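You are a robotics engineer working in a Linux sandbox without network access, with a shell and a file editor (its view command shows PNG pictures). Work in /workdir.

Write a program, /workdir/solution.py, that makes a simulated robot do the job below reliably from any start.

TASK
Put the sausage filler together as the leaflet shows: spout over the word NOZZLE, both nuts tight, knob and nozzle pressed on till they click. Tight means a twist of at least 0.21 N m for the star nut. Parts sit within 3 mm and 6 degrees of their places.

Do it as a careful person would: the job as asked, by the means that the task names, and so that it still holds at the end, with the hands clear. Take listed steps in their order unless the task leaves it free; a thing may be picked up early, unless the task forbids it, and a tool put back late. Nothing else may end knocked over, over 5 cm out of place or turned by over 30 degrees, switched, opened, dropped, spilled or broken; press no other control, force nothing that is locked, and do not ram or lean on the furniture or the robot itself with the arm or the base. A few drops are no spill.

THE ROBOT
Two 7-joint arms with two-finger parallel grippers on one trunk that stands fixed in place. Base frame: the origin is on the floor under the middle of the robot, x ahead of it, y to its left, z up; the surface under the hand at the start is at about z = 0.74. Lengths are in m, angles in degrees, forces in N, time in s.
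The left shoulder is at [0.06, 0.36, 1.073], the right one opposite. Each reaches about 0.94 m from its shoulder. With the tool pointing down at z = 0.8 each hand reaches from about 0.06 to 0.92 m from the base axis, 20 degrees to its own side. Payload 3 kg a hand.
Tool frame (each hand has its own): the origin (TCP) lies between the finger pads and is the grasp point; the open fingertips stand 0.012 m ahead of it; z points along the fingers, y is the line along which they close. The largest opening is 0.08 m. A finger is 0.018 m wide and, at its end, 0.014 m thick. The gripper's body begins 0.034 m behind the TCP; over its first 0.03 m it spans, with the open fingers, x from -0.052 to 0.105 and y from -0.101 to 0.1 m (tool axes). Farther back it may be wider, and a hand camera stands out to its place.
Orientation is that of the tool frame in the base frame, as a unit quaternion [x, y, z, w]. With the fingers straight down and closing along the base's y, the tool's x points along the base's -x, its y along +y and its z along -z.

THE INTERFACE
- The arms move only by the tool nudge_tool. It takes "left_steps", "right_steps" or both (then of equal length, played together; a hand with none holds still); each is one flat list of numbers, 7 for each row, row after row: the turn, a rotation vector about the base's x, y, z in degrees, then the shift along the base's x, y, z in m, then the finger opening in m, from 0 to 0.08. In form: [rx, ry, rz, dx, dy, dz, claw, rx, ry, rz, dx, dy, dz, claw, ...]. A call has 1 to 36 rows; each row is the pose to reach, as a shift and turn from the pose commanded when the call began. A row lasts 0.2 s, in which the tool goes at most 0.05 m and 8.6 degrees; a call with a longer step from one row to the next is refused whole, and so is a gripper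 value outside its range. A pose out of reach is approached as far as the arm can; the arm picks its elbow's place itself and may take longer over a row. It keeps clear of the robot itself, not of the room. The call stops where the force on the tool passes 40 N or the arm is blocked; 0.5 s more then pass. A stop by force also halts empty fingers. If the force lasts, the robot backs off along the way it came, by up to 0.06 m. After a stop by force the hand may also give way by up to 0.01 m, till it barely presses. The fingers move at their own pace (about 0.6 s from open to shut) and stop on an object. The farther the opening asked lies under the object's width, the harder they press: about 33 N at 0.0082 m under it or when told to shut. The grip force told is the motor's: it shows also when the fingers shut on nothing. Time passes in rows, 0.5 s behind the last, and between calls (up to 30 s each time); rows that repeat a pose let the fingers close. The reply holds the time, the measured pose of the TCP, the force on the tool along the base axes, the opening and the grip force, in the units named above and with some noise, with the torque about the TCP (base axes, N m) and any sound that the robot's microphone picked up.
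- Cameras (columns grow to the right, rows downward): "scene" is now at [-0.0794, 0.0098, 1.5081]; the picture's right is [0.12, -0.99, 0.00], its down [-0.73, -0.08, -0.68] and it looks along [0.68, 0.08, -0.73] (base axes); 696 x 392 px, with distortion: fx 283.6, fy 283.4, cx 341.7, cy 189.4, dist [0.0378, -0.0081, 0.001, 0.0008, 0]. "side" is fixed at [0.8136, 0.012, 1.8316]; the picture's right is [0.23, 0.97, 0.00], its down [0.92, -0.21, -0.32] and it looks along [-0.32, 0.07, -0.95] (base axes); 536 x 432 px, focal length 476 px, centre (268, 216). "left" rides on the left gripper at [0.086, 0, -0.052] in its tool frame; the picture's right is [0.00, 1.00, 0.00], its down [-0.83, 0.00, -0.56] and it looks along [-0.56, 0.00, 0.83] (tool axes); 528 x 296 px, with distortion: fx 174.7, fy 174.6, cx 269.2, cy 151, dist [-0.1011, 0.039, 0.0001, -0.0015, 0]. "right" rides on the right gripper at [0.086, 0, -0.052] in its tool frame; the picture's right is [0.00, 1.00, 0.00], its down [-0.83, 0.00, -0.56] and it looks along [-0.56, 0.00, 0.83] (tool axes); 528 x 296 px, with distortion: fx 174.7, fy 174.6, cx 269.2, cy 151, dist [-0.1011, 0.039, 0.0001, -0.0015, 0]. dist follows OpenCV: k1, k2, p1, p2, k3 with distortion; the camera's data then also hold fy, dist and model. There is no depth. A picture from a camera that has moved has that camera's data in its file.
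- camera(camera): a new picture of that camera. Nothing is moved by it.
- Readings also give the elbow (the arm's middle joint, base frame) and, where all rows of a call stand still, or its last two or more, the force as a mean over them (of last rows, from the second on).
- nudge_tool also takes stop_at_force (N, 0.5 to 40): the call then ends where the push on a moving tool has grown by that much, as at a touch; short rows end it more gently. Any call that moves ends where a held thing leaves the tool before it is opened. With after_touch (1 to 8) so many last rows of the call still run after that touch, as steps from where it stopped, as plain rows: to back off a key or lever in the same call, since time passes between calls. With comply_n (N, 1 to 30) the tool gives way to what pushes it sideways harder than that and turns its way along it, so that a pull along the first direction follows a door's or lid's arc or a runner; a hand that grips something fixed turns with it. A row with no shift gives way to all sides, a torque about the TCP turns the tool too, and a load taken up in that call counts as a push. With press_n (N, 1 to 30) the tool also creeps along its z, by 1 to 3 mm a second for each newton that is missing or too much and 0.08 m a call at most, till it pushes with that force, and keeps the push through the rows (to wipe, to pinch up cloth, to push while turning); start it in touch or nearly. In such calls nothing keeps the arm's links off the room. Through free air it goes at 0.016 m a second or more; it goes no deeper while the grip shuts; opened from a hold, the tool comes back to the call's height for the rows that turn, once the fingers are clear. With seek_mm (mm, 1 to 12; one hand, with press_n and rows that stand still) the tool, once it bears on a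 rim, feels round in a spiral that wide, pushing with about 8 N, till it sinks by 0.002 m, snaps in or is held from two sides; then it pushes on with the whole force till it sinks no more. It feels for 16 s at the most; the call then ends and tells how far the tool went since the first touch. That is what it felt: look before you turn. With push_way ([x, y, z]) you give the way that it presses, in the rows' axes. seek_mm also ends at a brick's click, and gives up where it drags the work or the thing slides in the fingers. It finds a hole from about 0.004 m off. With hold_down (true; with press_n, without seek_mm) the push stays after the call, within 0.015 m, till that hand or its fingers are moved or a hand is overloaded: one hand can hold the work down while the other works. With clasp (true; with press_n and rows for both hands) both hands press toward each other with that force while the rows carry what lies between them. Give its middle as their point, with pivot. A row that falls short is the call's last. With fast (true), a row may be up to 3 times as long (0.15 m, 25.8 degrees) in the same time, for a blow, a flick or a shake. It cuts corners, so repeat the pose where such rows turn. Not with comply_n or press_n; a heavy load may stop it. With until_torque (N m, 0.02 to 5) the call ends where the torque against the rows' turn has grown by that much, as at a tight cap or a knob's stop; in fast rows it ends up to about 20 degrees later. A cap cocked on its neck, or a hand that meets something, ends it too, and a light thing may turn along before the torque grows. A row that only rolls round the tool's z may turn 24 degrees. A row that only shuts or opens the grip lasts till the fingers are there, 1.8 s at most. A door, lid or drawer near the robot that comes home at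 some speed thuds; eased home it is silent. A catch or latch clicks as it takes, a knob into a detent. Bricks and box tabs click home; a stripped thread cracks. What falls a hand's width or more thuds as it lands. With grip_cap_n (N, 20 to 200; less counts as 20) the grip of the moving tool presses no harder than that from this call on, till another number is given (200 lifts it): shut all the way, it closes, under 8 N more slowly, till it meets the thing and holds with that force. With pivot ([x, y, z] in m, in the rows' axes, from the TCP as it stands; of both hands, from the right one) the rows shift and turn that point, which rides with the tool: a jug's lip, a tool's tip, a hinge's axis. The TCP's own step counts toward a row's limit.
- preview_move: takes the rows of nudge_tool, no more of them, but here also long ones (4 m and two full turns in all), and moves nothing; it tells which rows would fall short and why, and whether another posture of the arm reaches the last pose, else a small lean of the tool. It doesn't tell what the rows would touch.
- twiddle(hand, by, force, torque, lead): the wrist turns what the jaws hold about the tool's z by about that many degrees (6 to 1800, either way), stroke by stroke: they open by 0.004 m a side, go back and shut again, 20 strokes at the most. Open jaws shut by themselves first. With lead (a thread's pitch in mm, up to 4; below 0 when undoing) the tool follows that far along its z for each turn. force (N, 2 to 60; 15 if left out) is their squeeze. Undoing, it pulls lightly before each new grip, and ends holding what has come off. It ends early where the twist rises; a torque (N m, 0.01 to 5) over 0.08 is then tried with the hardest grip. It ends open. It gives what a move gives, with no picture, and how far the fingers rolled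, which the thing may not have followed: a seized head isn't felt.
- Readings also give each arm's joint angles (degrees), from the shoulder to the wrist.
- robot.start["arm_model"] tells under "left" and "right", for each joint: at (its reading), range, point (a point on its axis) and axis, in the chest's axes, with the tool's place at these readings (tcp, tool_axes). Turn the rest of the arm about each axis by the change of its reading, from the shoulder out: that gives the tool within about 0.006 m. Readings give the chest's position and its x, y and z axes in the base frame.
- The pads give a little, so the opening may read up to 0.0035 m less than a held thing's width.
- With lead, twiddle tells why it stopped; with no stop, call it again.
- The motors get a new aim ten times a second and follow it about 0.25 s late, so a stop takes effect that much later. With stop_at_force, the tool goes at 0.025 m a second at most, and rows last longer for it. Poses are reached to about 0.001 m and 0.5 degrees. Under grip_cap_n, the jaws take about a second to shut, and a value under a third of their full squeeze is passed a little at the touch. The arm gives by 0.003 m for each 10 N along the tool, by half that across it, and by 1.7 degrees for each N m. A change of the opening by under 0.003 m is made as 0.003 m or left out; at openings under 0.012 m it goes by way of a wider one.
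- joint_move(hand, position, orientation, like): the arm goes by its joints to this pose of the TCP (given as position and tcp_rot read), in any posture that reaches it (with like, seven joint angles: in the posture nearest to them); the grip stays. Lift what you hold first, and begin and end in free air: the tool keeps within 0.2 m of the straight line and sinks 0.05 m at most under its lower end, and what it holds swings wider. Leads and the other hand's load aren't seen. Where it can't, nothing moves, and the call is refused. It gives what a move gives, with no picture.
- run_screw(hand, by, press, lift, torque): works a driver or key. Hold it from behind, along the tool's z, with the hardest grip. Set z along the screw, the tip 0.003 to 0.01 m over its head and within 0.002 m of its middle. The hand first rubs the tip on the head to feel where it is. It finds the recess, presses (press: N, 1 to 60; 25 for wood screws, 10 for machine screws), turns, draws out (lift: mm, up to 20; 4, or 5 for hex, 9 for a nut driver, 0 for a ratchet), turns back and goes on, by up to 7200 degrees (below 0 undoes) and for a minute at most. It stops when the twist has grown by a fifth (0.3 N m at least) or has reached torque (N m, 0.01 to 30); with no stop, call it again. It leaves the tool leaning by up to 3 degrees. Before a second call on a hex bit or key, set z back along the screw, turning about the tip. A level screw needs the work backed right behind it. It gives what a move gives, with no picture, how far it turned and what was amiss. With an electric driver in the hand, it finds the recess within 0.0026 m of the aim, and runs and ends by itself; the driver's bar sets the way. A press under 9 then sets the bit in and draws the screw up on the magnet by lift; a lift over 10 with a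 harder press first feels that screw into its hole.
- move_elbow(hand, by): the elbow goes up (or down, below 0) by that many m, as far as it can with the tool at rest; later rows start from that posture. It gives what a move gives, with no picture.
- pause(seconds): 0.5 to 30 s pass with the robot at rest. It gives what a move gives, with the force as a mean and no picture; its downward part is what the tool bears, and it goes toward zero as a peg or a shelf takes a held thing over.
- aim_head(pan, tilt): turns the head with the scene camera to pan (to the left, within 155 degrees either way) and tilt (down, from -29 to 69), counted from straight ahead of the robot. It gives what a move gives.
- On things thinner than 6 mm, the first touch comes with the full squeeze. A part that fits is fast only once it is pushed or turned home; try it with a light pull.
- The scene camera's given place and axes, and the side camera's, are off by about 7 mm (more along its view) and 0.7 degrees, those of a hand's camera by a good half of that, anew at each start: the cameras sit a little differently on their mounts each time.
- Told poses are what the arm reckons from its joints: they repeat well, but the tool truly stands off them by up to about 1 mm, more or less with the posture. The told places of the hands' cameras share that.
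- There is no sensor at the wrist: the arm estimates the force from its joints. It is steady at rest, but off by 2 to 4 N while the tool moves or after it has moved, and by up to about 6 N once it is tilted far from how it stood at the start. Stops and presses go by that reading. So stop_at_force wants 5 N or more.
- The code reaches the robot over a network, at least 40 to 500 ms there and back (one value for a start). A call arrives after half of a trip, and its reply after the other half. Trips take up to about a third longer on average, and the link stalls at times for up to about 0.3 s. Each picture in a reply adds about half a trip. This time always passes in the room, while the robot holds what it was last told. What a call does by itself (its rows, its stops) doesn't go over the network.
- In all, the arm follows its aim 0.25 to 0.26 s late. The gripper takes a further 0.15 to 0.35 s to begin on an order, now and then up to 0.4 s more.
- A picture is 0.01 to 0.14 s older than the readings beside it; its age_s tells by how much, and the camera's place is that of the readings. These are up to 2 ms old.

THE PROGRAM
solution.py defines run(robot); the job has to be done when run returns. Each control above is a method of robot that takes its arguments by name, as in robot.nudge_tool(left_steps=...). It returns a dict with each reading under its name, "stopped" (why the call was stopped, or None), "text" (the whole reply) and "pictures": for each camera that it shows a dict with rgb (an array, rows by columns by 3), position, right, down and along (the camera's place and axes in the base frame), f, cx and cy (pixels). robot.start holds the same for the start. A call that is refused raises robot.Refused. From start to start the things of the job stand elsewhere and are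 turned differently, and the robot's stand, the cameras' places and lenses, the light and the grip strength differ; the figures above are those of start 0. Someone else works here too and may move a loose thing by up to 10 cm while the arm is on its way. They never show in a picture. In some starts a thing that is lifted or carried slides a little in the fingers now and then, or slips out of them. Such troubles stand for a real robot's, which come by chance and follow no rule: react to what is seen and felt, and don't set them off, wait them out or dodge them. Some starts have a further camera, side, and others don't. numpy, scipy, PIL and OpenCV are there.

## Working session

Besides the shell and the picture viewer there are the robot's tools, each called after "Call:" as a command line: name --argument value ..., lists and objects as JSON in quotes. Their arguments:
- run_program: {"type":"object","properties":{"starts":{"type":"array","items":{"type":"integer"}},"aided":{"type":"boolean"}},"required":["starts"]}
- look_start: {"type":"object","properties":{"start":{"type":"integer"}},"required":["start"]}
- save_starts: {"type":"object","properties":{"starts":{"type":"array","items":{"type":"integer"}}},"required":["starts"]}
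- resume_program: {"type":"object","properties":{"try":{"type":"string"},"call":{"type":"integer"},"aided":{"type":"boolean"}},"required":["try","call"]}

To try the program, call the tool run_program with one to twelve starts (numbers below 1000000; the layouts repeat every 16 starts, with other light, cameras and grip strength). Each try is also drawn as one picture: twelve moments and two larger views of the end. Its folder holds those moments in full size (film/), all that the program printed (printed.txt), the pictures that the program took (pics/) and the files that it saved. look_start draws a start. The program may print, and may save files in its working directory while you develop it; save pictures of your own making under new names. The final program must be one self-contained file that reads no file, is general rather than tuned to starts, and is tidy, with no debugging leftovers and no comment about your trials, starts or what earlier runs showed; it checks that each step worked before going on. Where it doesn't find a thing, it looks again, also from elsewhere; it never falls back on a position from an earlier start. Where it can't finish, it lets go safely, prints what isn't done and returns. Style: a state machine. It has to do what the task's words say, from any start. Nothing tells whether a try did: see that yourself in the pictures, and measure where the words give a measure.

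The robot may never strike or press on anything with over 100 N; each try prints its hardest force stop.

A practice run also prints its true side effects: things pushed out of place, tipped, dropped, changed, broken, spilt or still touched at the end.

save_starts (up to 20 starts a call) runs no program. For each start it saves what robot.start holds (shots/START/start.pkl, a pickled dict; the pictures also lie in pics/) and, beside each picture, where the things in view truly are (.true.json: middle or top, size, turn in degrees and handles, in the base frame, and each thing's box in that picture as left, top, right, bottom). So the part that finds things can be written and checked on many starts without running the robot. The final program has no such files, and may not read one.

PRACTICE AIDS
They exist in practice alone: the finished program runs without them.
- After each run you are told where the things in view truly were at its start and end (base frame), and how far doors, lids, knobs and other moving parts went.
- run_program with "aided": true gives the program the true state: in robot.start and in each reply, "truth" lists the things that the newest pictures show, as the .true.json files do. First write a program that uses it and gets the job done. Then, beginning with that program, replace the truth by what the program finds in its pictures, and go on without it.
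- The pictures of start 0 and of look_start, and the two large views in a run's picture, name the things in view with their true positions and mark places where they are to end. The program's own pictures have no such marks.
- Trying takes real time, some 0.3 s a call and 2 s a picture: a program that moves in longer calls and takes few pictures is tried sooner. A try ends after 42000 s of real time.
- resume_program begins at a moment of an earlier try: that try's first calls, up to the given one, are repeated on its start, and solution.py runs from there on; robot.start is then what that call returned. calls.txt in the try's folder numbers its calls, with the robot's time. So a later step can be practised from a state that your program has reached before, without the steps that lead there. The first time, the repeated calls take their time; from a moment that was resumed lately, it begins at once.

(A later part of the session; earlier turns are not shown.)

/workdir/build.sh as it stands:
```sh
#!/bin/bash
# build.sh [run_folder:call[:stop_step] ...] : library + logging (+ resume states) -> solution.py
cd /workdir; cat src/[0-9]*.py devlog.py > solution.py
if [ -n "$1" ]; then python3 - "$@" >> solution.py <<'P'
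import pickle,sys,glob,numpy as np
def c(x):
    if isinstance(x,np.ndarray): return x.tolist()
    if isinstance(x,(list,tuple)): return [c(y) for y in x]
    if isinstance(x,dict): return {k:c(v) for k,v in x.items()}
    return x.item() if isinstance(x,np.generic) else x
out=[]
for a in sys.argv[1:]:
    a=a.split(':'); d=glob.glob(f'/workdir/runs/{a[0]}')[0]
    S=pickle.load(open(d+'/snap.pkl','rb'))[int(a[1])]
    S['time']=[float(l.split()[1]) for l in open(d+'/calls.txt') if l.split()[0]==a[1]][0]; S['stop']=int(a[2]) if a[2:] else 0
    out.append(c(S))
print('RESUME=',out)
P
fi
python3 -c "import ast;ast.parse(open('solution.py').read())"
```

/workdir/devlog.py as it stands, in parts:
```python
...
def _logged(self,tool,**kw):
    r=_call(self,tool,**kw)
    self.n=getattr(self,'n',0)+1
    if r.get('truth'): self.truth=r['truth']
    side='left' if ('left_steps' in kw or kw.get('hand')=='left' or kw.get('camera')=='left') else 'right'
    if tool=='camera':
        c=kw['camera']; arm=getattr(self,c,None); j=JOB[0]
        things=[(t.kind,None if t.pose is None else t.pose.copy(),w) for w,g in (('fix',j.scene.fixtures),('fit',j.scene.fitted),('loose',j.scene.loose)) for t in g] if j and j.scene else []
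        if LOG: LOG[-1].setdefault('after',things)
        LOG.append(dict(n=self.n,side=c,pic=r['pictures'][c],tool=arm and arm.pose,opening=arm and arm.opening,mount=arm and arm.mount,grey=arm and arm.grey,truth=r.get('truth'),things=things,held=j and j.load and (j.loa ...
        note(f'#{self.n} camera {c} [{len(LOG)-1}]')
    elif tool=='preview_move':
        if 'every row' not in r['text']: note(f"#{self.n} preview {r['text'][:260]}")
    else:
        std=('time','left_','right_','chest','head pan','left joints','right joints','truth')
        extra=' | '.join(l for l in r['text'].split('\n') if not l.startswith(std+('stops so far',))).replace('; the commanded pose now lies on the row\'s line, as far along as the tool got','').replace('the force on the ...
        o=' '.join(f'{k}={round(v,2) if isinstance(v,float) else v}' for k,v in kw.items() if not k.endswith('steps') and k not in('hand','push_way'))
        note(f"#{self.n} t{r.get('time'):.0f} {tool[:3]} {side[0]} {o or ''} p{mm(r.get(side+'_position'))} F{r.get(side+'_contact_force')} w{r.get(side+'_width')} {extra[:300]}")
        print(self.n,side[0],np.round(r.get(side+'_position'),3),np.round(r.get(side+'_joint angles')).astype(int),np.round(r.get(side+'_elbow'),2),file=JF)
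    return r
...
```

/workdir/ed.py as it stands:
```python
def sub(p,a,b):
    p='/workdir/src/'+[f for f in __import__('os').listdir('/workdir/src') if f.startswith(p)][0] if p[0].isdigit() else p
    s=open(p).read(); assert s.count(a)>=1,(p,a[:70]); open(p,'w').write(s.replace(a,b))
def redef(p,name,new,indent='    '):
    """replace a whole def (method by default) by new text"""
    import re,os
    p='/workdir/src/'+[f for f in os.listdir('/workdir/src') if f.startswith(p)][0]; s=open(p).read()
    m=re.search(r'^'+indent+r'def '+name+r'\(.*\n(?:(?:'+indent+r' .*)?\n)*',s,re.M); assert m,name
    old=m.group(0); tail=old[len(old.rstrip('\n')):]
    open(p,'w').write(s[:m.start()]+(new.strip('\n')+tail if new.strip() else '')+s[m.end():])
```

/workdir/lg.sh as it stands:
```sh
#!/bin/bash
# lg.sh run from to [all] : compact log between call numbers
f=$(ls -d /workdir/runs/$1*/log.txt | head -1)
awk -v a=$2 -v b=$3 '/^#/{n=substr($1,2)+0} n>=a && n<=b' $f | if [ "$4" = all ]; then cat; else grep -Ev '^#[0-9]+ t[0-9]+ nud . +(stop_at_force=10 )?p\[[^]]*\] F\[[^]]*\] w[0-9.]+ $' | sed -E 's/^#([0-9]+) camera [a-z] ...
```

Call:
resume_program --try "025_start2" --call 352

```text
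start 2: the program ran to its end; ended at 860 s after 93 calls; force stops 0; side effects: none; picture: runs/028_start2/film.png
truly, at the start (base frame, m): outlet head middle [0.499, 0.15, 0.775], turned -90.0 degrees; sealing ring middle [0.345, 0.15, 0.762], turned -90.0 degrees; filler barrel middle [0.438, 0.346, 0.804], turned 50.0 degrees; plunger middle [0.349, 0.297, 0.835], turned -80.0 degrees; cross bar middle [0.52, -0.35, 0.772], turned -90.0 degrees; guide bush middle [0.611, -0.383, 0.754], turned -89.0 degrees; star nut middle [0.349, -0.212, 0.763], turned 14.0 degrees; star nut middle [0.412, -0.386, 0.763], turned -6.0 degrees; plunger knob middle [0.533, -0.235, 0.767], turned 145.0 degrees; filling nozzle middle [0.438, -0.251, 0.763], turned -70.0 degrees; leaflet middle [0.737, -0.107, 0.873], turned -95.0 degrees; filler stand middle [0.495, -0.07, 0.846], turned -90.0 degrees; grey chopping board middle [0.435, -0.07, 0.753], turned -90.0 degrees
truly, at the end (base frame, m): outlet head middle [0.484, -0.071, 0.791], turned -90.0 degrees; filler barrel middle [0.496, -0.071, 0.859], turned 35.0 degrees; plunger middle [0.495, -0.07, 0.89], turned -97.0 degrees; cross bar middle [0.495, -0.07, 0.918], turned -90.0 degrees; guide bush middle [0.495, -0.07, 0.924], turned 104.0 degrees; star nut middle [0.349, -0.212, 0.763], turned 14.0 degrees; star nut middle [0.412, -0.386, 0.763], turned -6.0 degrees; plunger knob middle [0.533, -0.235, 0.767], turned 145.0 degrees; filling nozzle middle [0.436, -0.252, 0.763], turned -139.0 degrees; filler stand middle [0.495, -0.07, 0.846], turned -90.0 degrees; grey chopping board middle [0.435, -0.07, 0.753], turned -90.0 degrees; leaflet middle [0.737, -0.107, 0.873], turned -95.0 degrees
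```

Call:
resume_program --try "025_start15" --call 446

```text
start 15: the program ran to its end; ended at 1412 s after 146 calls; force stops 0; side effects: none; picture: runs/029_start15/film.png
truly, at the start (base frame, m): outlet head middle [0.549, 0.25, 0.775], turned -90.0 degrees; sealing ring middle [0.395, 0.25, 0.762], turned -90.0 degrees; filler barrel middle [0.327, 0.365, 0.804], turned -162.0 degrees; plunger middle [0.607, 0.4, 0.835], turned -160.0 degrees; cross bar middle [0.57, -0.25, 0.772], turned -90.0 degrees; guide bush middle [0.444, 0.149, 0.762], turned 153.0 degrees; star nut middle [0.417, -0.223, 0.763], turned -29.0 degrees; star nut middle [0.314, -0.22, 0.752], turned 129.0 degrees; plunger knob middle [0.439, 0.014, 0.767], turned 79.0 degrees; filling nozzle middle [0.634, 0.056, 0.762], turned 62.0 degrees; filler stand middle [0.545, 0.03, 0.846], turned -90.0 degrees; leaflet middle [0.798, -0.02, 0.873], turned -86.0 degrees; grey chopping board middle [0.485, 0.03, 0.753], turned -90.0 degrees
truly, at the end (base frame, m): outlet head middle [0.532, 0.031, 0.791], turned -90.0 degrees; sealing ring middle [0.543, 0.032, 0.804], turned -147.0 degrees; filler barrel middle [0.544, 0.031, 0.859], turned 172.0 degrees; plunger middle [0.544, 0.031, 0.89], turned 155.0 degrees; cross bar middle [0.543, 0.031, 0.918], turned -89.0 degrees; guide bush middle [0.543, 0.031, 0.924], turned 139.0 degrees; star nut middle [0.544, -0.025, 0.934], turned -106.0 degrees; star nut middle [0.541, 0.087, 0.935], turned 169.0 degrees; plunger knob middle [0.439, 0.014, 0.767], turned 79.0 degrees; filling nozzle middle [0.384, -0.068, 0.763], turned -151.0 degrees; filler stand middle [0.542, 0.031, 0.846], turned -89.0 degrees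; grey chopping board middle [0.485, 0.03, 0.753], turned -90.0 degrees; leaflet middle [0.798, -0.02, 0.873], turned -86.0 degrees; pepper pot middle [0.455, -0.655, 0.773], turned -90.0 degrees; red checked napkin middle [0.647, -0.774, 0.76], its own corners [[0.701, -0.705, 0.741], [0.749, -0.79, 0.741], [0.529, -0.865, 0.746], [0.511, -0.789, 0.741]], 27% lying open; salt pot middle [0.455, -0.735, 0.773], turned -90.0 degrees
```

```bash
cd /workdir; python3 sm.py 028; python3 sm.py 029 -n; ./lg.sh 028 0 8 all | cut -c1-300; head -8 runs/028_start2/joints.txt; grep -n "preview" runs/028_start2/log.txt runs/029_start15/log.txt | cut -c1-260
```

```text
028_start2 oor#2 SEARCH:bush | 5:bush/l/relay room50 lean52 SET_DOWN SEARCH:bush | 5:bush/l room37 L(0.29 z-0.6)
029_start15 | 7:nut/l/relay room31 SET_DOWN SEARCH:nut | 7:nut/l room21 seek L(0.38 z6.8) SCREW 5.3/64 7.2/65 5.4/63 1.6/62 -0.0/0 1.1/71 0.3/2 0.5/37 0.0/20 0.6/71 1.3/0 0.6/9 0.0/17 0.3/22 0.9/22
== PLAN step5 after call 0
#1 preview left hand would fall short: row 20, 21, 22, 23, 24, 25 (row 20: joint 5, 6 at its end (1 is at the shoulder); short by 0.017 m and 5.0 degrees; another posture of the arm reaches 
#2 t690 nud l p[330.5 -28.5 991.1] F[-2.6, 0.2, -2.5] w0.0397 left hand out of reach, approached as far as the arm can: row 8 (row 8: joint 5, 6 at its end (1 is at the shoulder); short by 0
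#3 t696 joi l position=[0.6193432754265146, 0.5799928503102396, 1.1673266891902196] orientation=[0.0, 1.0, 0.0, 0.0] like=[-31.45470261028178, 20.0, 10.0, 95.0, 0.0, 65.0, -21.45470261028177
#4 t698 nud l p[620.2 580.2 1069.7] F[-0.3, -0.1, -0.6] w0.0397 
== SEARCH step5 bush
#6 t704 nud r p[331.7 -41.4 880.9] F[0.9, 0.7, 1.7] w0.0794 
#7 camera right [0]
wall 5 75 cpu 0
2 l [ 0.33  -0.028  0.991] [ -39  -55   94  120 -163  -33   57] [-0.09  0.13  1.25]
3 l [0.619 0.58  1.168] [-38   7  18  96  -2  78 -20] [0.17 0.41 1.38]
4 l [0.62 0.58 1.07] [-37  10  17 107  -3  64 -20] [0.18 0.42 1.37]
6 r [ 0.332 -0.041  0.881] [ 38   1  11 149  -2  35  -9] [ 0.12 -0.29  1.39]
9 r [0.34  0.006 0.877] [ 44  17  14 126 -21  66 -18] [ 0.17 -0.23  1.35]
12 r [ 0.354 -0.036  0.882] [ 31   2  17 150 -12  28 -92] [ 0.12 -0.29  1.39]
wall 5 93 cpu 4
runs/028_start2/log.txt:2:#1 preview left hand would fall short: row 20, 21, 22, 23, 24, 25 (row 20: joint 5, 6 at its end (1 is at the shoulder); short by 0.017 m and 5.0 degrees; another posture of the arm reaches the last pose)
```

```bash
cd /workdir && python3 - <<'E'
from ed import *
sub('devlog.py',"""w{r.get(side+'_width')} {extra[:300]}")""","""w{r.get(side+'_width')} {'Mz'+str(r.get(side+'_moment')[2])+' G'+str(r.get(side+'_finger_force')) if JOB[0].done in (6,7) else ''} {extra[:300]}")""")
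E
./build.sh; mkdir -p tmp/src_030; cp src/* tmp/src_030/
```

```text
(no output)
```

Call:
run_program --starts '[16,17,18,19,20,21,22,23,24,25,26,27]'

```text
start 16: the program ran to its end; ended at 1204 s after 593 calls; force stops 0; side effects: none; picture: runs/030_start16/film.png
truly, at the start (base frame, m): outlet head middle [0.599, 0.25, 0.775], turned -90.0 degrees; sealing ring middle [0.445, 0.25, 0.762], turned -90.0 degrees; filler barrel middle [0.562, 0.452, 0.804], turned 8.0 degrees; plunger middle [0.673, 0.441, 0.835], turned -85.0 degrees; cross bar middle [0.62, -0.25, 0.772], turned -90.0 degrees; guide bush middle [0.455, 0.078, 0.762], turned 57.0 degrees; star nut middle [0.598, -0.121, 0.763], turned -30.0 degrees; star nut middle [0.471, -0.075, 0.763], turned -2.0 degrees; plunger knob middle [0.614, -0.391, 0.767], turned 55.0 degrees; filling nozzle middle [0.445, -0.245, 0.763], turned -27.0 degrees; filler stand middle [0.595, 0.03, 0.846], turned -90.0 degrees; grey chopping board middle [0.535, 0.03, 0.753], turned -90.0 degrees; leaflet middle [0.839, -0.001, 0.873], turned -87.0 degrees
truly, at the end (base frame, m): outlet head middle [0.585, 0.03, 0.791], turned -90.0 degrees; sealing ring middle [0.596, 0.03, 0.804], turned -149.0 degrees; filler barrel middle [0.596, 0.03, 0.859], turned -21.0 degrees; plunger middle [0.596, 0.03, 0.89], turned -127.0 degrees; cross bar middle [0.596, 0.03, 0.918], turned -90.0 degrees; guide bush middle [0.596, 0.03, 0.924], turned 60.0 degrees; star nut middle [0.595, -0.026, 0.935], turned -108.0 degrees; star nut middle [0.595, 0.086, 0.935], turned 5.0 degrees; plunger knob middle [0.597, 0.029, 0.975], turned 25.0 degrees; filling nozzle middle [0.513, 0.031, 0.785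], turned -91.0 degrees; pepper pot middle [0.505, -0.655, 0.773], turned -90.0 degrees; salt pot middle [0.505, -0.735, 0.773], turned -90.0 degrees; red checked napkin middle [0.697, -0.774, 0.76], its own corners [[0.751, -0.705, 0.741], [0.799, -0.79, 0.741], [0.579, -0.865, 0.746], [0.561, -0.789, 0.741]], 27% lying open
aim: the knob slipped out of the fingers
The sausage filler is put together.

start 17: the program ran to its end; ended at 1552 s after 738 calls; force stops 0; side effects: none; picture: runs/030_start17/film.png
truly, at the start (base frame, m): outlet head middle [0.649, 0.25, 0.775], turned -90.0 degrees; sealing ring middle [0.495, 0.25, 0.762], turned -90.0 degrees; filler barrel middle [0.463, 0.087, 0.804], turned 97.0 degrees; plunger middle [0.484, 0.322, 0.835], turned -4.0 degrees; cross bar middle [0.67, -0.25, 0.772], turned -90.0 degrees; guide bush middle [0.719, -0.117, 0.762], turned -142.0 degrees; star nut middle [0.736, -0.216, 0.763], turned -168.0 degrees; star nut middle [0.532, -0.02, 0.763], turned -106.0 degrees; plunger knob middle [0.513, -0.377, 0.767], turned 0.0 degrees; filling nozzle middle [0.521, -0.114, 0.763], turned -34.0 degrees; filler stand middle [0.645, 0.03, 0.846], turned -90.0 degrees; grey chopping board middle [0.585, 0.03, 0.753], turned -90.0 degrees; leaflet middle [0.904, 0.034, 0.873], turned -95.0 degrees; pepper pot middle [0.555, -0.655, 0.773], turned -90.0 degrees
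truly, at the end (base frame, m): outlet head middle [0.634, 0.029, 0.791], turned -89.0 degrees; sealing ring middle [0.646, 0.03, 0.804], turned -120.0 degrees; filler barrel middle [0.646, 0.029, 0.859], turned 119.0 degrees; plunger middle [0.646, 0.029, 0.89], turned -28.0 degrees; cross bar middle [0.645, 0.029, 0.918], turned -91.0 degrees; guide bush middle [0.645, 0.029, 0.924], turned -64.0 degrees; star nut middle [0.643, -0.026, 0.935], turned -141.0 degrees; star nut middle [0.646, 0.086, 0.935], turned -153.0 degrees; plunger knob middle [0.646, 0.029, 0.975], turned 32.0 degrees; filling nozzle middle [0.562, 0.029, 0.785], turned -93.0 degrees; pepper pot middle [0.555, -0.655, 0.773], turned -90.0 degrees; salt pot middle [0.555, -0.735, 0.773], turned -90.0 degrees; red checked napkin middle [0.747, -0.774, 0.76], its own corners [[0.801, -0.705, 0.741], [0.849, -0.79, 0.741], [0.629, -0.865, 0.746], [0.611, -0.789, 0.741]], 27% lying open
pick: the barrel slipped out of the fingers
pick: the plunger slipped out of the fingers
aim: the plunger slipped out of the fingers
The sausage filler is put together.

start 18: the program ran to its end; ended at 928 s after 575 calls; force stops 0; side effects: filler barrel on the floor; picture: runs/030_start18/film.png
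truly, at the start (base frame, m): outlet head middle [0.499, 0.15, 0.775], turned -90.0 degrees; sealing ring middle [0.345, 0.15, 0.762], turned -90.0 degrees; filler barrel middle [0.438, 0.346, 0.804], turned 50.0 degrees; plunger middle [0.349, 0.297, 0.835], turned -80.0 degrees; cross bar middle [0.52, -0.35, 0.772], turned -90.0 degrees; guide bush middle [0.611, -0.383, 0.754], turned -89.0 degrees; star nut middle [0.349, -0.212, 0.763], turned 14.0 degrees; star nut middle [0.412, -0.386, 0.763], turned -6.0 degrees; plunger knob middle [0.533, -0.235, 0.767], turned 145.0 degrees; filling nozzle middle [0.438, -0.251, 0.763], turned -70.0 degrees; leaflet middle [0.737, -0.107, 0.873], turned -95.0 degrees; filler stand middle [0.495, -0.07, 0.846], turned -90.0 degrees; grey chopping board middle [0.435, -0.07, 0.753], turned -90.0 degrees
truly, at the end (base frame, m): outlet head middle [0.485, -0.07, 0.791], turned -91.0 degrees; sealing ring middle [0.496, -0.069, 0.804], turned -120.0 degrees; filler barrel middle [0.482, 0.664, 0.03], turned 6.0 degrees; plunger middle [0.349, 0.297, 0.835], turned -80.0 degrees; cross bar middle [0.52, -0.35, 0.772], turned -90.0 degrees; guide bush middle [0.611, -0.383, 0.754], turned -89.0 degrees; star nut middle [0.349, -0.212, 0.763], turned 14.0 degrees; star nut middle [0.412, -0.386, 0.763], turned -6.0 degrees; plunger knob middle [0.533, -0.235, 0.767], turned 145.0 degrees; filling nozzle middle [0.436, -0.252, 0.763], turned -139.0 degrees
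aim: the barrel slipped out of the fingers
pick: the right hand can't reach that far
plan: the right hand has no free way
plan: the right hand has no free way
plan: the right hand has no free way
plan: the right hand has no free way
plan: the right hand has no free way
plan: the right hand has no free way
plan: the right hand has no free way
plan: the right hand has no free way
plan: the right hand has no free way
plan: the right hand has no free way
plan: the right hand has no free way
Not done: barrel, plunger, cross bar, guide bush, right star nut, left star nut, knob, nozzle.
give_up: the right hand has no free way
give_up: the right hand has no free way
give_up: the right hand has no free way
give_up: the right hand has no free way

start 19: the program ran to its end; ended at 1378 s after 670 calls; force stops 0; side effects: none; picture: runs/030_start19/film.png
truly, at the start (base frame, m): outlet head middle [0.699, 0.2, 0.775], turned -90.0 degrees; sealing ring middle [0.545, 0.2, 0.762], turned -90.0 degrees; filler barrel middle [0.766, 0.36, 0.804], turned 166.0 degrees; plunger middle [0.589, 0.372, 0.835], turned 59.0 degrees; cross bar middle [0.72, -0.3, 0.772], turned -90.0 degrees; guide bush middle [0.477, -0.214, 0.762], turned 148.0 degrees; star nut middle [0.514, -0.093, 0.763], turned -75.0 degrees; star nut middle [0.516, -0.424, 0.763], turned -61.0 degrees; plunger knob middle [0.58, -0.344, 0.767], turned 126.0 degrees; filling nozzle middle [0.56, -0.033, 0.763], turned 15.0 degrees; grey chopping board middle [0.635, -0.02, 0.753], turned -90.0 degrees; filler stand middle [0.695, -0.02, 0.846], turned -90.0 degrees
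truly, at the end (base frame, m): outlet head middle [0.685, -0.02, 0.791], turned -90.0 degrees; sealing ring middle [0.696, -0.019, 0.804], turned -137.0 degrees; filler barrel middle [0.696, -0.02, 0.859], turned 134.0 degrees; plunger middle [0.696, -0.02, 0.89], turned 13.0 degrees; cross bar middle [0.696, -0.02, 0.918], turned -91.0 degrees; guide bush middle [0.696, -0.021, 0.924], turned 163.0 degrees; star nut middle [0.696, 0.036, 0.935], turned -12.0 degrees; star nut middle [0.695, -0.076, 0.934], turned -157.0 degrees; plunger knob middle [0.696, -0.02, 0.975], turned 159.0 degrees; filling nozzle middle [0.613, -0.019, 0.786], turned 84.0 degrees; pepper pot middle [0.605, -0.705, 0.773], turned -90.0 degrees; salt pot middle [0.605, -0.785, 0.773], turned -90.0 degrees; red checked napkin middle [0.797, -0.824, 0.76], its own corners [[0.851, -0.755, 0.741], [0.899, -0.84, 0.741], [0.679, -0.915, 0.746], [0.661, -0.839, 0.741]], 27% lying open
The sausage filler is put together.

start 20: the program ran to its end; ended at 1346 s after 744 calls; force stops 0; side effects: none; picture: runs/030_start20/film.png
truly, at the start (base frame, m): outlet head middle [0.649, 0.2, 0.775], turned -90.0 degrees; sealing ring middle [0.495, 0.2, 0.762], turned -90.0 degrees; filler barrel middle [0.711, 0.298, 0.804], turned -173.0 degrees; plunger middle [0.584, 0.353, 0.835], turned -132.0 degrees; cross bar middle [0.67, -0.3, 0.772], turned -90.0 degrees; guide bush middle [0.588, -0.296, 0.762], turned -54.0 degrees; star nut middle [0.721, -0.267, 0.763], turned -8.0 degrees; star nut middle [0.572, -0.42, 0.763], turned 150.0 degrees; plunger knob middle [0.487, -0.027, 0.767], turned 4.0 degrees; filling nozzle middle [0.779, -0.064, 0.751], turned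 4.0 degrees; filler stand middle [0.645, -0.02, 0.846], turned -90.0 degrees; grey chopping board middle [0.585, -0.02, 0.753], turned -90.0 degrees; leaflet middle [0.89, 0.054, 0.873], turned -89.0 degrees
truly, at the end (base frame, m): outlet head middle [0.635, -0.02, 0.791], turned -90.0 degrees; sealing ring middle [0.646, -0.02, 0.804], turned -128.0 degrees; filler barrel middle [0.645, -0.02, 0.859], turned 160.0 degrees; plunger middle [0.645, -0.021, 0.89], turned -162.0 degrees; cross bar middle [0.645, -0.019, 0.933], turned 90.0 degrees; guide bush middle [0.588, -0.296, 0.762], turned -54.0 degrees; star nut middle [0.721, -0.267, 0.763], turned -8.0 degrees; star nut middle [0.572, -0.42, 0.763], turned 150.0 degrees; plunger knob middle [0.487, -0.027, 0.767], turned 4.0 degrees; filling nozzle middle [0.781, -0.084, 0.751], turned 11.0 degrees; pepper pot middle [0.555, -0.705, 0.773], turned -90.0 degrees; salt pot middle [0.555, -0.785, 0.773], turned -90.0 degrees; red checked napkin middle [0.747, -0.824, 0.76], its own corners [[0.801, -0.755, 0.741], [0.849, -0.84, 0.741], [0.628, -0.915, 0.746], [0.61, -0.839, 0.741]], 27% lying open
pick: the bar doesn't come up
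Not done: cross bar, guide bush, right star nut, left star nut, knob, nozzle.

start 21: the program ran to its end; ended at 4314 s after 2151 calls; force stops 10, the hardest at 40 N; side effects: none; picture: runs/030_start21/film.png
truly, at the start (base frame, m): outlet head middle [0.549, 0.15, 0.775], turned -90.0 degrees; sealing ring middle [0.395, 0.15, 0.762], turned -90.0 degrees; filler barrel middle [0.64, 0.267, 0.804], turned -8.0 degrees; plunger middle [0.36, 0.034, 0.835], turned -33.0 degrees; cross bar middle [0.57, -0.35, 0.772], turned -90.0 degrees; guide bush middle [0.615, -0.212, 0.762], turned 28.0 degrees; star nut middle [0.327, -0.202, 0.763], turned 24.0 degrees; star nut middle [0.313, -0.307, 0.754], turned 76.0 degrees; plunger knob middle [0.477, -0.473, 0.767], turned 159.0 degrees; filling nozzle middle [0.416, -0.299, 0.762], turned 87.0 degrees; filler stand middle [0.545, -0.07, 0.846], turned -90.0 degrees; grey chopping board middle [0.485, -0.07, 0.753], turned -90.0 degrees
truly, at the end (base frame, m): outlet head middle [0.585, -0.073, 0.791], turned -63.0 degrees; sealing ring middle [0.595, -0.068, 0.804], turned -70.0 degrees; filler barrel middle [0.594, -0.069, 0.859], turned 6.0 degrees; plunger middle [0.595, -0.069, 0.89], turned 51.0 degrees; cross bar middle [0.595, -0.068, 0.918], turned -84.0 degrees; guide bush middle [0.595, -0.069, 0.924], turned 36.0 degrees; star nut middle [0.6, -0.124, 0.934], turned -137.0 degrees; star nut middle [0.589, -0.013, 0.935], turned 113.0 degrees; plunger knob middle [0.595, -0.069, 0.975], turned -149.0 degrees; filling nozzle middle [0.489, -0.079, 0.763], turned 91.0 degrees; pepper pot middle [0.455, -0.755, 0.773], turned -90.0 degrees; salt pot middle [0.455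, -0.835, 0.773], turned -90.0 degrees; red checked napkin middle [0.647, -0.874, 0.76], its own corners [[0.701, -0.805, 0.741], [0.749, -0.89, 0.741], [0.529, -0.965, 0.746], [0.511, -0.889, 0.741]], 27% lying open
pick: the fingers met something on their way to the head
pick: the fingers didn't shut on the head
pick: the head slipped out of the fingers
aim: the head slipped out of the fingers
pick: the fingers met something on their way to the head
pick: the fingers met something on their way to the head
pick: the fingers didn't shut on the ring
pick: the nozzle doesn't come up
pick: the nozzle slipped out of the fingers
pick: the fingers met something on their way to the nozzle
pick: the fingers met something on their way to the nozzle
pick: the fingers met something on their way to the nozzle
pick: the fingers met something on their way to the nozzle
pick: the fingers met something on their way to the nozzle
pick: the fingers met something on their way to the nozzle
Not done: nozzle.

start 22: the program ran to its end; ended at 42 s after 24 calls; force stops 0; side effects: none; picture: runs/030_start22/film.png
truly, at the start (base frame, m): outlet head middle [0.649, 0.35, 0.775], turned -90.0 degrees; sealing ring middle [0.495, 0.35, 0.762], turned -90.0 degrees; filler barrel middle [0.819, 0.455, 0.769], turned 91.0 degrees; plunger middle [0.476, 0.212, 0.835], turned -48.0 degrees; cross bar middle [0.67, -0.15, 0.772], turned -90.0 degrees; guide bush middle [0.504, -0.285, 0.762], turned 41.0 degrees; star nut middle [0.728, -0.135, 0.763], turned -46.0 degrees; star nut middle [0.592, -0.317, 0.755], turned 4.0 degrees; plunger knob middle [0.455, 0.04, 0.767], turned 148.0 degrees; filling nozzle middle [0.542, -0.07, 0.762], turned 7.0 degrees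; grey chopping board middle [0.585, 0.13, 0.753], turned -90.0 degrees; filler stand middle [0.645, 0.13, 0.846], turned -90.0 degrees
truly, at the end (base frame, m): outlet head middle [0.649, 0.35, 0.775], turned -90.0 degrees; sealing ring middle [0.495, 0.35, 0.762], turned -90.0 degrees; filler barrel middle [0.819, 0.455, 0.769], turned 91.0 degrees; plunger middle [0.476, 0.212, 0.835], turned -48.0 degrees; cross bar middle [0.67, -0.15, 0.772], turned -90.0 degrees; guide bush middle [0.504, -0.285, 0.762], turned 41.0 degrees; star nut middle [0.728, -0.135, 0.763], turned -46.0 degrees; star nut middle [0.592, -0.317, 0.755], turned 4.0 degrees; plunger knob middle [0.455, 0.04, 0.767], turned 148.0 degrees; filling nozzle middle [0.542, -0.07, 0.762], turned 7.0 degrees; filler stand middle [0.645, 0.13, 0.846], turned -90.0 degrees; leaflet middle [0.885, 0.066, 0.873], turned -85.0 degrees; grey chopping board middle [0.585, 0.13, 0.753], turned -90.0 degrees
survey: the right hand can't reach that far
e "solution.py", line 2688, in run
    try: j.run()
         ~~~~~^^
  File "solution.py", line 1987, in run
    state = getattr(self, state.name.lower())()
  File "solution.py", line 2646, in g
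    try: return f(self)
                ~^^^^^^
  File "solution.py", line 2004, in survey
    groups = self.sweep(self.glimpse_stand())
                        ~~~~~~~~~~~~~~~~~~^^
  File "solution.py", line 1748, in glimpse_stand
    views = [View(self.rig.readings["pictures"][camera]) for camera in ("scene", "left", "right")]
                  ~~~~~~~~~~~~~~~~~~~~~~~~~~~~~^^^^^^^^
KeyError: 'scene'

start 23: the program ran to its end; ended at 1315 s after 689 calls; force stops 0; side effects: none; picture: runs/030_start23/film.png
truly, at the start (base frame, m): outlet head middle [0.649, 0.25, 0.775], turned -90.0 degrees; sealing ring middle [0.495, 0.25, 0.762], turned -90.0 degrees; filler barrel middle [0.74, 0.364, 0.804], turned 146.0 degrees; plunger middle [0.567, 0.374, 0.835], turned 28.0 degrees; cross bar middle [0.67, -0.25, 0.772], turned -90.0 degrees; guide bush middle [0.613, -0.335, 0.762], turned -177.0 degrees; star nut middle [0.734, -0.132, 0.763], turned 99.0 degrees; star nut middle [0.527, -0.061, 0.763], turned 113.0 degrees; plunger knob middle [0.411, -0.291, 0.758], turned 161.0 degrees; filling nozzle middle [0.554, -0.417, 0.758], turned -16.0 degrees; filler stand middle [0.645, 0.03, 0.846], turned -90.0 degrees; grey chopping board middle [0.585, 0.03, 0.753], turned -90.0 degrees
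truly, at the end (base frame, m): outlet head middle [0.636, 0.031, 0.791], turned -91.0 degrees; sealing ring middle [0.647, 0.031, 0.804], turned -142.0 degrees; filler barrel middle [0.647, 0.03, 0.859], turned 117.0 degrees; plunger middle [0.647, 0.031, 0.89], turned -3.0 degrees; cross bar middle [0.646, 0.03, 0.918], turned -90.0 degrees; guide bush middle [0.647, 0.03, 0.924], turned -150.0 degrees; star nut middle [0.646, -0.025, 0.934], turned 1.0 degrees; star nut middle [0.646, 0.087, 0.935], turned 149.0 degrees; plunger knob middle [0.646, 0.031, 0.975], turned -136.0 degrees; filling nozzle middle [0.564, 0.031, 0.785], turned -90.0 degrees; pepper pot middle [0.555, -0.655, 0.773], turned -90.0 degrees; salt pot middle [0.555, -0.735, 0.773], turned -90.0 degrees; red checked napkin middle [0.747, -0.774, 0.76], its own corners [[0.801, -0.705, 0.741], [0.849, -0.79, 0.741], [0.629, -0.865, 0.746], [0.611, -0.789, 0.741]], 27% lying open
The sausage filler is put together.

start 24: the program ran to its end; ended at 1493 s after 755 calls; force stops 1, the hardest at 40 N; side effects: none; picture: runs/030_start24/film.png
truly, at the start (base frame, m): outlet head middle [0.549, 0.25, 0.775], turned -90.0 degrees; sealing ring middle [0.395, 0.25, 0.762], turned -90.0 degrees; filler barrel middle [0.441, 0.136, 0.804], turned 12.0 degrees; plunger middle [0.33, 0.351, 0.835], turned 136.0 degrees; cross bar middle [0.57, -0.25, 0.772], turned -90.0 degrees; guide bush middle [0.314, 0.121, 0.751], turned -18.0 degrees; star nut middle [0.36, -0.275, 0.763], turned -35.0 degrees; star nut middle [0.502, -0.359, 0.763], turned -46.0 degrees; plunger knob middle [0.627, -0.14, 0.767], turned 164.0 degrees; filling nozzle middle [0.387, 0.03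, 0.763], turned -26.0 degrees; filler stand middle [0.545, 0.03, 0.846], turned -90.0 degrees; grey chopping board middle [0.485, 0.03, 0.753], turned -90.0 degrees; leaflet middle [0.824, 0.043, 0.873], turned -80.0 degrees; pepper pot middle [0.455, -0.655, 0.773], turned -90.0 degrees
truly, at the end (base frame, m): outlet head middle [0.536, 0.029, 0.791], turned -87.0 degrees; sealing ring middle [0.547, 0.03, 0.804], turned 2.0 degrees; filler barrel middle [0.547, 0.029, 0.859], turned 19.0 degrees; plunger middle [0.547, 0.029, 0.89], turned 81.0 degrees; cross bar middle [0.547, 0.03, 0.918], turned -90.0 degrees; guide bush middle [0.547, 0.03, 0.924], turned 0.0 degrees; star nut middle [0.546, 0.086, 0.935], turned -26.0 degrees; star nut middle [0.546, -0.026, 0.935], turned -85.0 degrees; plunger knob middle [0.547, 0.029, 0.975], turned 175.0 degrees; filling nozzle middle [0.464, 0.025, 0.785], turned -87.0 degrees; pepper pot middle [0.455, -0.655, 0.773], turned -90.0 degrees; red checked napkin middle [0.647, -0.774, 0.76], its own corners [[0.701, -0.705, 0.741], [0.749, -0.79, 0.741], [0.529, -0.865, 0.746], [0.511, -0.789, 0.741]], 27% lying open; salt pot middle [0.455, -0.735, 0.773], turned -90.0 degrees
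aim: the ring slipped out of the fingers
insert: the ring slipped out of the fingers
pick: the plunger slipped out of the fingers
The sausage filler is put together.

start 25: the program ran to its end; ended at 1542 s after 652 calls; force stops 0; side effects: none; picture: runs/030_start25/film.png
truly, at the start (base frame, m): outlet head middle [0.549, 0.2, 0.775], turned -90.0 degrees; sealing ring middle [0.395, 0.2, 0.762], turned -90.0 degrees; filler barrel middle [0.58, 0.4, 0.804], turned -52.0 degrees; plunger middle [0.546, 0.301, 0.835], turned -127.0 degrees; cross bar middle [0.57, -0.3, 0.772], turned -90.0 degrees; guide bush middle [0.382, 0.105, 0.762], turned -173.0 degrees; star nut middle [0.441, -0.3, 0.763], turned -56.0 degrees; star nut middle [0.522, -0.427, 0.763], turned -158.0 degrees; plunger knob middle [0.352, -0.165, 0.767], turned 3.0 degrees; filling nozzle middle [0.487, -0.158, 0.763], turned -106.0 degrees; leaflet middle [0.799, -0.012, 0.873], turned -100.0 degrees; filler stand middle [0.545, -0.02, 0.846], turned -90.0 degrees; grey chopping board middle [0.485, -0.02, 0.753], turned -90.0 degrees
truly, at the end (base frame, m): outlet head middle [0.537, -0.02, 0.791], turned -90.0 degrees; sealing ring middle [0.548, -0.019, 0.804], turned -132.0 degrees; filler barrel middle [0.548, -0.019, 0.859], turned -127.0 degrees; plunger middle [0.548, -0.02, 0.89], turned -160.0 degrees; cross bar middle [0.547, -0.02, 0.918], turned -90.0 degrees; guide bush middle [0.547, -0.02, 0.924], turned 161.0 degrees; star nut middle [0.547, 0.036, 0.935], turned -71.0 degrees; star nut middle [0.547, -0.076, 0.935], turned -162.0 degrees; plunger knob middle [0.548, -0.02, 0.975], turned 28.0 degrees; filling nozzle middle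 [0.465, -0.019, 0.785], turned 89.0 degrees; pepper pot middle [0.455, -0.705, 0.773], turned -90.0 degrees; red checked napkin middle [0.647, -0.824, 0.76], its own corners [[0.701, -0.755, 0.741], [0.749, -0.84, 0.741], [0.529, -0.915, 0.746], [0.511, -0.839, 0.741]], 27% lying open; salt pot middle [0.455, -0.785, 0.773], turned -90.0 degrees
aim: the barrel slipped out of the fingers
The sausage filler is put together.

start 26: the program ran to its end; ended at 1333 s after 668 calls; force stops 0; side effects: none; picture: runs/030_start26/film.png
truly, at the start (base frame, m): outlet head middle [0.499, 0.35, 0.775], turned -90.0 degrees; sealing ring middle [0.345, 0.35, 0.762], turned -90.0 degrees; filler barrel middle [0.484, 0.54, 0.804], turned -126.0 degrees; plunger middle [0.36, 0.252, 0.835], turned -35.0 degrees; cross bar middle [0.52, -0.15, 0.772], turned -90.0 degrees; guide bush middle [0.468, -0.015, 0.762], turned 122.0 degrees; star nut middle [0.358, -0.299, 0.763], turned 144.0 degrees; star nut middle [0.606, -0.21, 0.754], turned -36.0 degrees; plunger knob middle [0.367, -0.222, 0.767], turned -132.0 degrees; filling nozzle middle [0.439, -0.091, 0.762], turned -64.0 degrees; filler stand middle [0.495, 0.13, 0.846], turned -90.0 degrees; leaflet middle [0.764, 0.119, 0.873], turned -88.0 degrees; grey chopping board middle [0.435, 0.13, 0.753], turned -90.0 degrees
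truly, at the end (base frame, m): outlet head middle [0.485, 0.131, 0.791], turned -89.0 degrees; sealing ring middle [0.496, 0.131, 0.804], turned -97.0 degrees; filler barrel middle [0.496, 0.131, 0.859], turned 174.0 degrees; plunger middle [0.495, 0.13, 0.89], turned -46.0 degrees; cross bar middle [0.495, 0.13, 0.918], turned -90.0 degrees; guide bush middle [0.496, 0.13, 0.924], turned 150.0 degrees; star nut middle [0.495, 0.074, 0.935], turned 131.0 degrees; star nut middle [0.495, 0.186, 0.935], turned 29.0 degrees; plunger knob middle [0.495, 0.13, 0.975], turned -112.0 degrees; filling nozzle middle [0.413, 0.131, 0.785], turned -88.0 degrees; red checked napkin middle [0.597, -0.674, 0.76], its own corners [[0.651, -0.605, 0.741], [0.699, -0.69, 0.741], [0.478, -0.765, 0.746], [0.46, -0.689, 0.741]], 27% lying open; pepper pot middle [0.405, -0.555, 0.773], turned -90.0 degrees; salt pot middle [0.405, -0.635, 0.773], turned -90.0 degrees
The sausage filler is put together.

start 27: the program ran to its end; ended at 1402 s after 771 calls; force stops 0; side effects: none; picture: runs/030_start27/film.png
truly, at the start (base frame, m): outlet head middle [0.499, 0.25, 0.775], turned -90.0 degrees; sealing ring middle [0.345, 0.25, 0.762], turned -90.0 degrees; filler barrel middle [0.422, 0.386, 0.804], turned 117.0 degrees; plunger middle [0.317, 0.419, 0.835], turned -132.0 degrees; cross bar middle [0.52, -0.25, 0.772], turned -90.0 degrees; guide bush middle [0.262, -0.273, 0.751], turned 105.0 degrees; star nut middle [0.403, -0.314, 0.763], turned 167.0 degrees; star nut middle [0.321, -0.079, 0.763], turned -140.0 degrees; plunger knob middle [0.476, -0.373, 0.767], turned -55.0 degrees; filling nozzle middle [0.653, -0.057, 0.751], turned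 176.0 degrees; leaflet middle [0.761, 0.076, 0.873], turned -87.0 degrees; filler stand middle [0.495, 0.03, 0.846], turned -90.0 degrees; grey chopping board middle [0.435, 0.03, 0.753], turned -90.0 degrees
truly, at the end (base frame, m): outlet head middle [0.483, 0.032, 0.791], turned -91.0 degrees; sealing ring middle [0.494, 0.032, 0.804], turned -98.0 degrees; filler barrel middle [0.493, 0.031, 0.859], turned 105.0 degrees; plunger middle [0.493, 0.031, 0.89], turned 165.0 degrees; cross bar middle [0.494, 0.031, 0.918], turned -90.0 degrees; guide bush middle [0.262, -0.273, 0.751], turned 105.0 degrees; star nut middle [0.403, -0.314, 0.763], turned 167.0 degrees; star nut middle [0.321, -0.079, 0.763], turned -140.0 degrees; plunger knob middle [0.476, -0.373, 0.767], turned -55.0 degrees; filling nozzle middle [0.673, -0.151, 0.751], turned -177.0 degrees; red checked napkin middle [0.597, -0.774, 0.76], its own corners [[0.651, -0.705, 0.741], [0.699, -0.79, 0.741], [0.479, -0.865, 0.746], [0.461, -0.789, 0.741]], 27% lying open; pepper pot middle [0.405, -0.655, 0.773], turned -90.0 degrees; salt pot middle [0.405, -0.735, 0.773], turned -90.0 degrees
Not done: guide bush, right star nut, left star nut, knob, nozzle.
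```

```bash
cd /workdir; for k in 16 17 18 20 21 24 25 27; do python3 sm.py 030_start$k | sed -E 's/ room[0-9]+//g; s/out of the fingers//g; s/RECOVER //g; s/the //g' | cut -c1-1500; done; tail -8 runs/030_start22/log.txt | head -1; grep "oor\|out of reach" runs/030_start22/log.txt | cut -c1-260
```

```text
030_start16 SEARCH:nozzle | 0:head/l L(0.33 z-0.5 yaw0.3) PINCH | 1:ring/l L(0.29 z0.1) | 2:barrel/l L(0.31 z-0.7) | 3:plunger/l L(0.43 z0.5) | 4:bar/r L(0.24 z0.8) | 5:bush/l L(0.31 z0.6) | 6:nut/r seek L(0.34 z6.2) SCREW | 7:nut/r L(0.31 z6.2) SCREW | 8:knob/r !!knob slipped  SEARCH:knob | 8:knob/r <snap> L(0.30 z-0.) | 9:nozzle/r lean30 seek <snap> L(0.38 z0.6) REVIEW L(0.39 z-0.1) L(0.42 z-0.1) L(0.38 z-0.4) L(0.43 z0.2)
030_start17 SEARCH:head SEARCH:bar SEARCH:nozzle | 0:head/l SEARCH:head | 0:head/l L(0.28 z1.5 yaw-1.3) PINCH | 1:ring/l L(0.36 z1.3) | 2:barrel/l !!barrel slipped  SEARCH:barrel | 2:barrel/l L(0.26 z0.6) | 3:plunger/l !!plunger slipped  SEARCH:plunger | 3:plunger/l <thud> !!plunger slipped  SEARCH:plunger | 3:plunger/l L(0.36 z0.5) | 4:bar/r L(0.22 z-0.5) | 5:bush/r L(0.23 z1.7) | 6:nut/r seek L(0.32 z5.8) SCREW | 7:nut/r L(0.29 z6.3) SCREW | 8:knob/r <snap> L(0.31 z0.4) | 9:nozzle/r lean30 seek <snap> L(0.40 z2.5) REVIEW L(0.39 z-0.1) L(0.40 z0.) L(0.38 z-0.1) L(0.42 z1.)
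030_start18 SEARCH:bush SEARCH:nozzle | 0:head/l L(0.30 z-0.3 yaw0.1) PINCH | 1:ring/l L(0.33 z1.2) | 2:barrel/l <thud> !!barrel slipped  SEARCH:barrel <thud> SEARCH:barrel SEARCH:barrel | 2:barrel/r/relay lean52 SEARCH:barrel SEARCH:barrel | 2:barrel/r/relay lean52 oor#571 !!right hand can't reach that far !!right hand has no free way !!right hand has no free way !!right hand has no free way !!right hand has no free way !!right hand has no free way !!right hand has no free way !!right hand has no free way !!right hand has no free way !!right hand has no free way !!right hand has no free way !!right hand has no free way GIVE_UP
030_start20 SEARCH:head SEARCH:bar SEARCH:bush SEARCH:nozzle SHOVE:nozzle SEARCH:nozzle SHOVE:nozzle SEARCH:nozzle SHOVE:nozzle SEARCH:nozzle | 0:head/l L(0.31 z-0.2 yaw-0.8) PINCH | 1:ring/l L(0.31 z1.2) | 2:barrel/l L(0.25 z0.6) | 3:plunger/l L(0.44 z1.3) | 4:bar/r L(0.27 z16.2) | 4:bar/r lean11 !!bar doesn't come up SEARCH:bar SEARCH:bar SEARCH:bar GIVE_UP
030_start21 SEARCH:bar SEARCH:nut SEARCH:nozzle | 0:head/l !!fingers met something on their way to head SEARCH:head | 0:head/r !!fingers didn't shut on head SEARCH:head | 0:head/l !!head slipped  SEARCH:head | 0:head/r seek AIM seek AIM seek AIM SET_DOWN SEARCH:head | 0:head/r FORCE#323 <thud> !!head slipped  SEARCH:head | 0:head/l !!fingers met something on their way to head SEARCH:head | 0:head/r FORCE#386 seek AIM seek AIM SET_DOWN SEARCH:head | 0:head/l seek AIM seek AIM seek AIM SET_DOWN SEARCH:head | 0:head/l !!fingers met something on their way to head SEARCH:head | 0:head/r seek L(0.27 z1.6 yaw2.8) PINCH | 1:ring/l FORCE#629 !!fingers didn't shut on ring SEARCH:ring | 1:ring/r SEARCH:ring | 1:ring/r SEARCH:ring | 1:ring/r SEARCH:ring | 1:ring/r SEARCH:ring | 1:ring/r SEARCH:ring | 1:ring/r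 SEARCH:ring | 1:ring/r SEARCH:ring | 1:ring/r SEARCH:ring | 1:ring/r SEARCH:ring | 1:ring/r SEARCH:ring | 1:ring/r SEARCH:ring | 1:ring/r SEARCH:ring | 1:ring/r L(0.28 z0.2) | 2:barrel/l L(0.23 z1.5) | 3:plunger/l lean1 L(0.32 z2.2) PRESS L(0.33 z0.4) | 4:bar/r L(0.22 z15.6) | 4:bar/r lean10 L(0.22 z0.3) | 5:bush/r seek L(0.29 z1.2) | 6:nut/r SEARCH:nut | 6:nut/r SEARCH:nut | 6:nut/r L(0.29 z5.3) SCREW | 7:nut/r/relay SEARCH:nut | 7:nut/l/relay SET_DOWN SEARCH:nut | 7:nut/l/relay lean15 SET_DOWN SEARCH:nut | 7:nut/l L(0.29 z8.5) SCREW | 8:knob/r <snap> L(0.31 z-0.7) | 9:nozzle/r/relay !!nozzle doesn't come up SEARCH:nozzle | 9:nozzle/r/relay !!nozzle slipped  SEARCH:nozzle | 9:nozzl
030_start24 SEARCH:barrel SEARCH:bar SEARCH:nozzle | 0:head/l L(0.32 z-0.2 yaw1.4) PINCH | 1:ring/l <thud> !!ring slipped  SEARCH:ring | 1:barrel/l/relay SET_DOWN SEARCH:barrel | 1:ring/r/relay lean31 SET_DOWN SEARCH:ring | 1:ring/r !!ring slipped  L(0.27 z7.3) | 2:barrel/l FORCE#261 L(0.26 z-0.3) | 3:plunger/l lean15 !!plunger slipped  SEARCH:plunger | 3:plunger/l lean15 L(0.38 z1.9) | 4:bar/r L(0.20 z-0.2) | 5:bush/l L(0.30 z1.2) | 6:nut/r seek L(0.35 z6.1) SCREW | 7:nut/r L(0.31 z6.7) SCREW | 8:knob/r <snap> L(0.31 z0.3) | 9:nozzle/r lean31 seek <snap> L(0.34 z0.9) REVIEW L(0.39 z-0.3) L(0.37 z-0.2) L(0.33 z-0.2) L(0.41 z0.3)
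030_start25 SEARCH:nozzle | 0:head/l L(0.32 z-0.1 yaw0.9) PINCH | 1:ring/l L(0.29 z6.8) | 2:barrel/l !!barrel slipped  SEARCH:barrel | 2:barrel/l L(0.21 z-0.7) | 3:plunger/l L(0.40 z-0.5) | 4:bar/r L(0.23 z-2.) | 5:bush/l L(0.25 z0.8) | 6:nut/r seek L(0.34 z5.5) SCREW | 7:nut/r L(0.34 z7.) SCREW | 8:knob/r SEARCH:knob | 8:knob/r <snap> L(0.38 z-0.9) | 9:nozzle/r lean30 <snap> L(0.40 z0.1) REVIEW L(0.39 z-0.4) L(0.33 z-0.3) L(0.32 z-0.8) L(0.43 z0.2)
030_start27 SEARCH:head SEARCH:barrel SEARCH:nozzle SHOVE:nozzle SEARCH:nozzle SHOVE:nozzle SEARCH:nozzle | 0:head/l seek AIM seek AIM seek AIM SET_DOWN SEARCH:head | 0:head/l SEARCH:head | 0:head/r L(0.27 z1.4 yaw-1.5) PINCH | 1:ring/l L(0.24 z1.3) | 2:barrel/l L(0.25 z1.8) | 3:plunger/l lean15 L(0.32 z-0.3) | 4:bar/r L(0.22 z0.6) | 5:bush/l/relay lean20 SEARCH:bush | 5:bush/l/relay lean20 SEARCH:bush | 5:bush/l/relay lean20 SEARCH:bush | 5:bush/l/relay lean20 SEARCH:bush | 5:bush/l/relay lean20 SEARCH:bush | 5:bush/l/relay lean20 SEARCH:bush | 5:bush/l/relay lean20 SEARCH:bush | 5:bush/l/relay lean20 SEARCH:bush | 5:bush/l/relay lean20 SEARCH:bush | 5:bush/l/relay lean20 SEARCH:bush | 5:bush/l/relay lean20 SEARCH:bush | 5:bush/l/relay lean20 SEARCH:bush | 5:bush/l/relay lean20 SEARCH:bush | 5:bush/l/relay lean20 SEARCH:bush | 5:bush/l/relay lean20 SEARCH:bush GIVE_UP
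  File "solution.py", line 2004, in survey
#24 t42 nud r  p[ 667.3   22.5 1015.1] F[1.2, 1.2, 0.6] w0.0648  right hand out of reach, approached as far as the arm can: row 7 (row 7: the arm is stretched; short by 0.021 m and 2.0 degrees)
```

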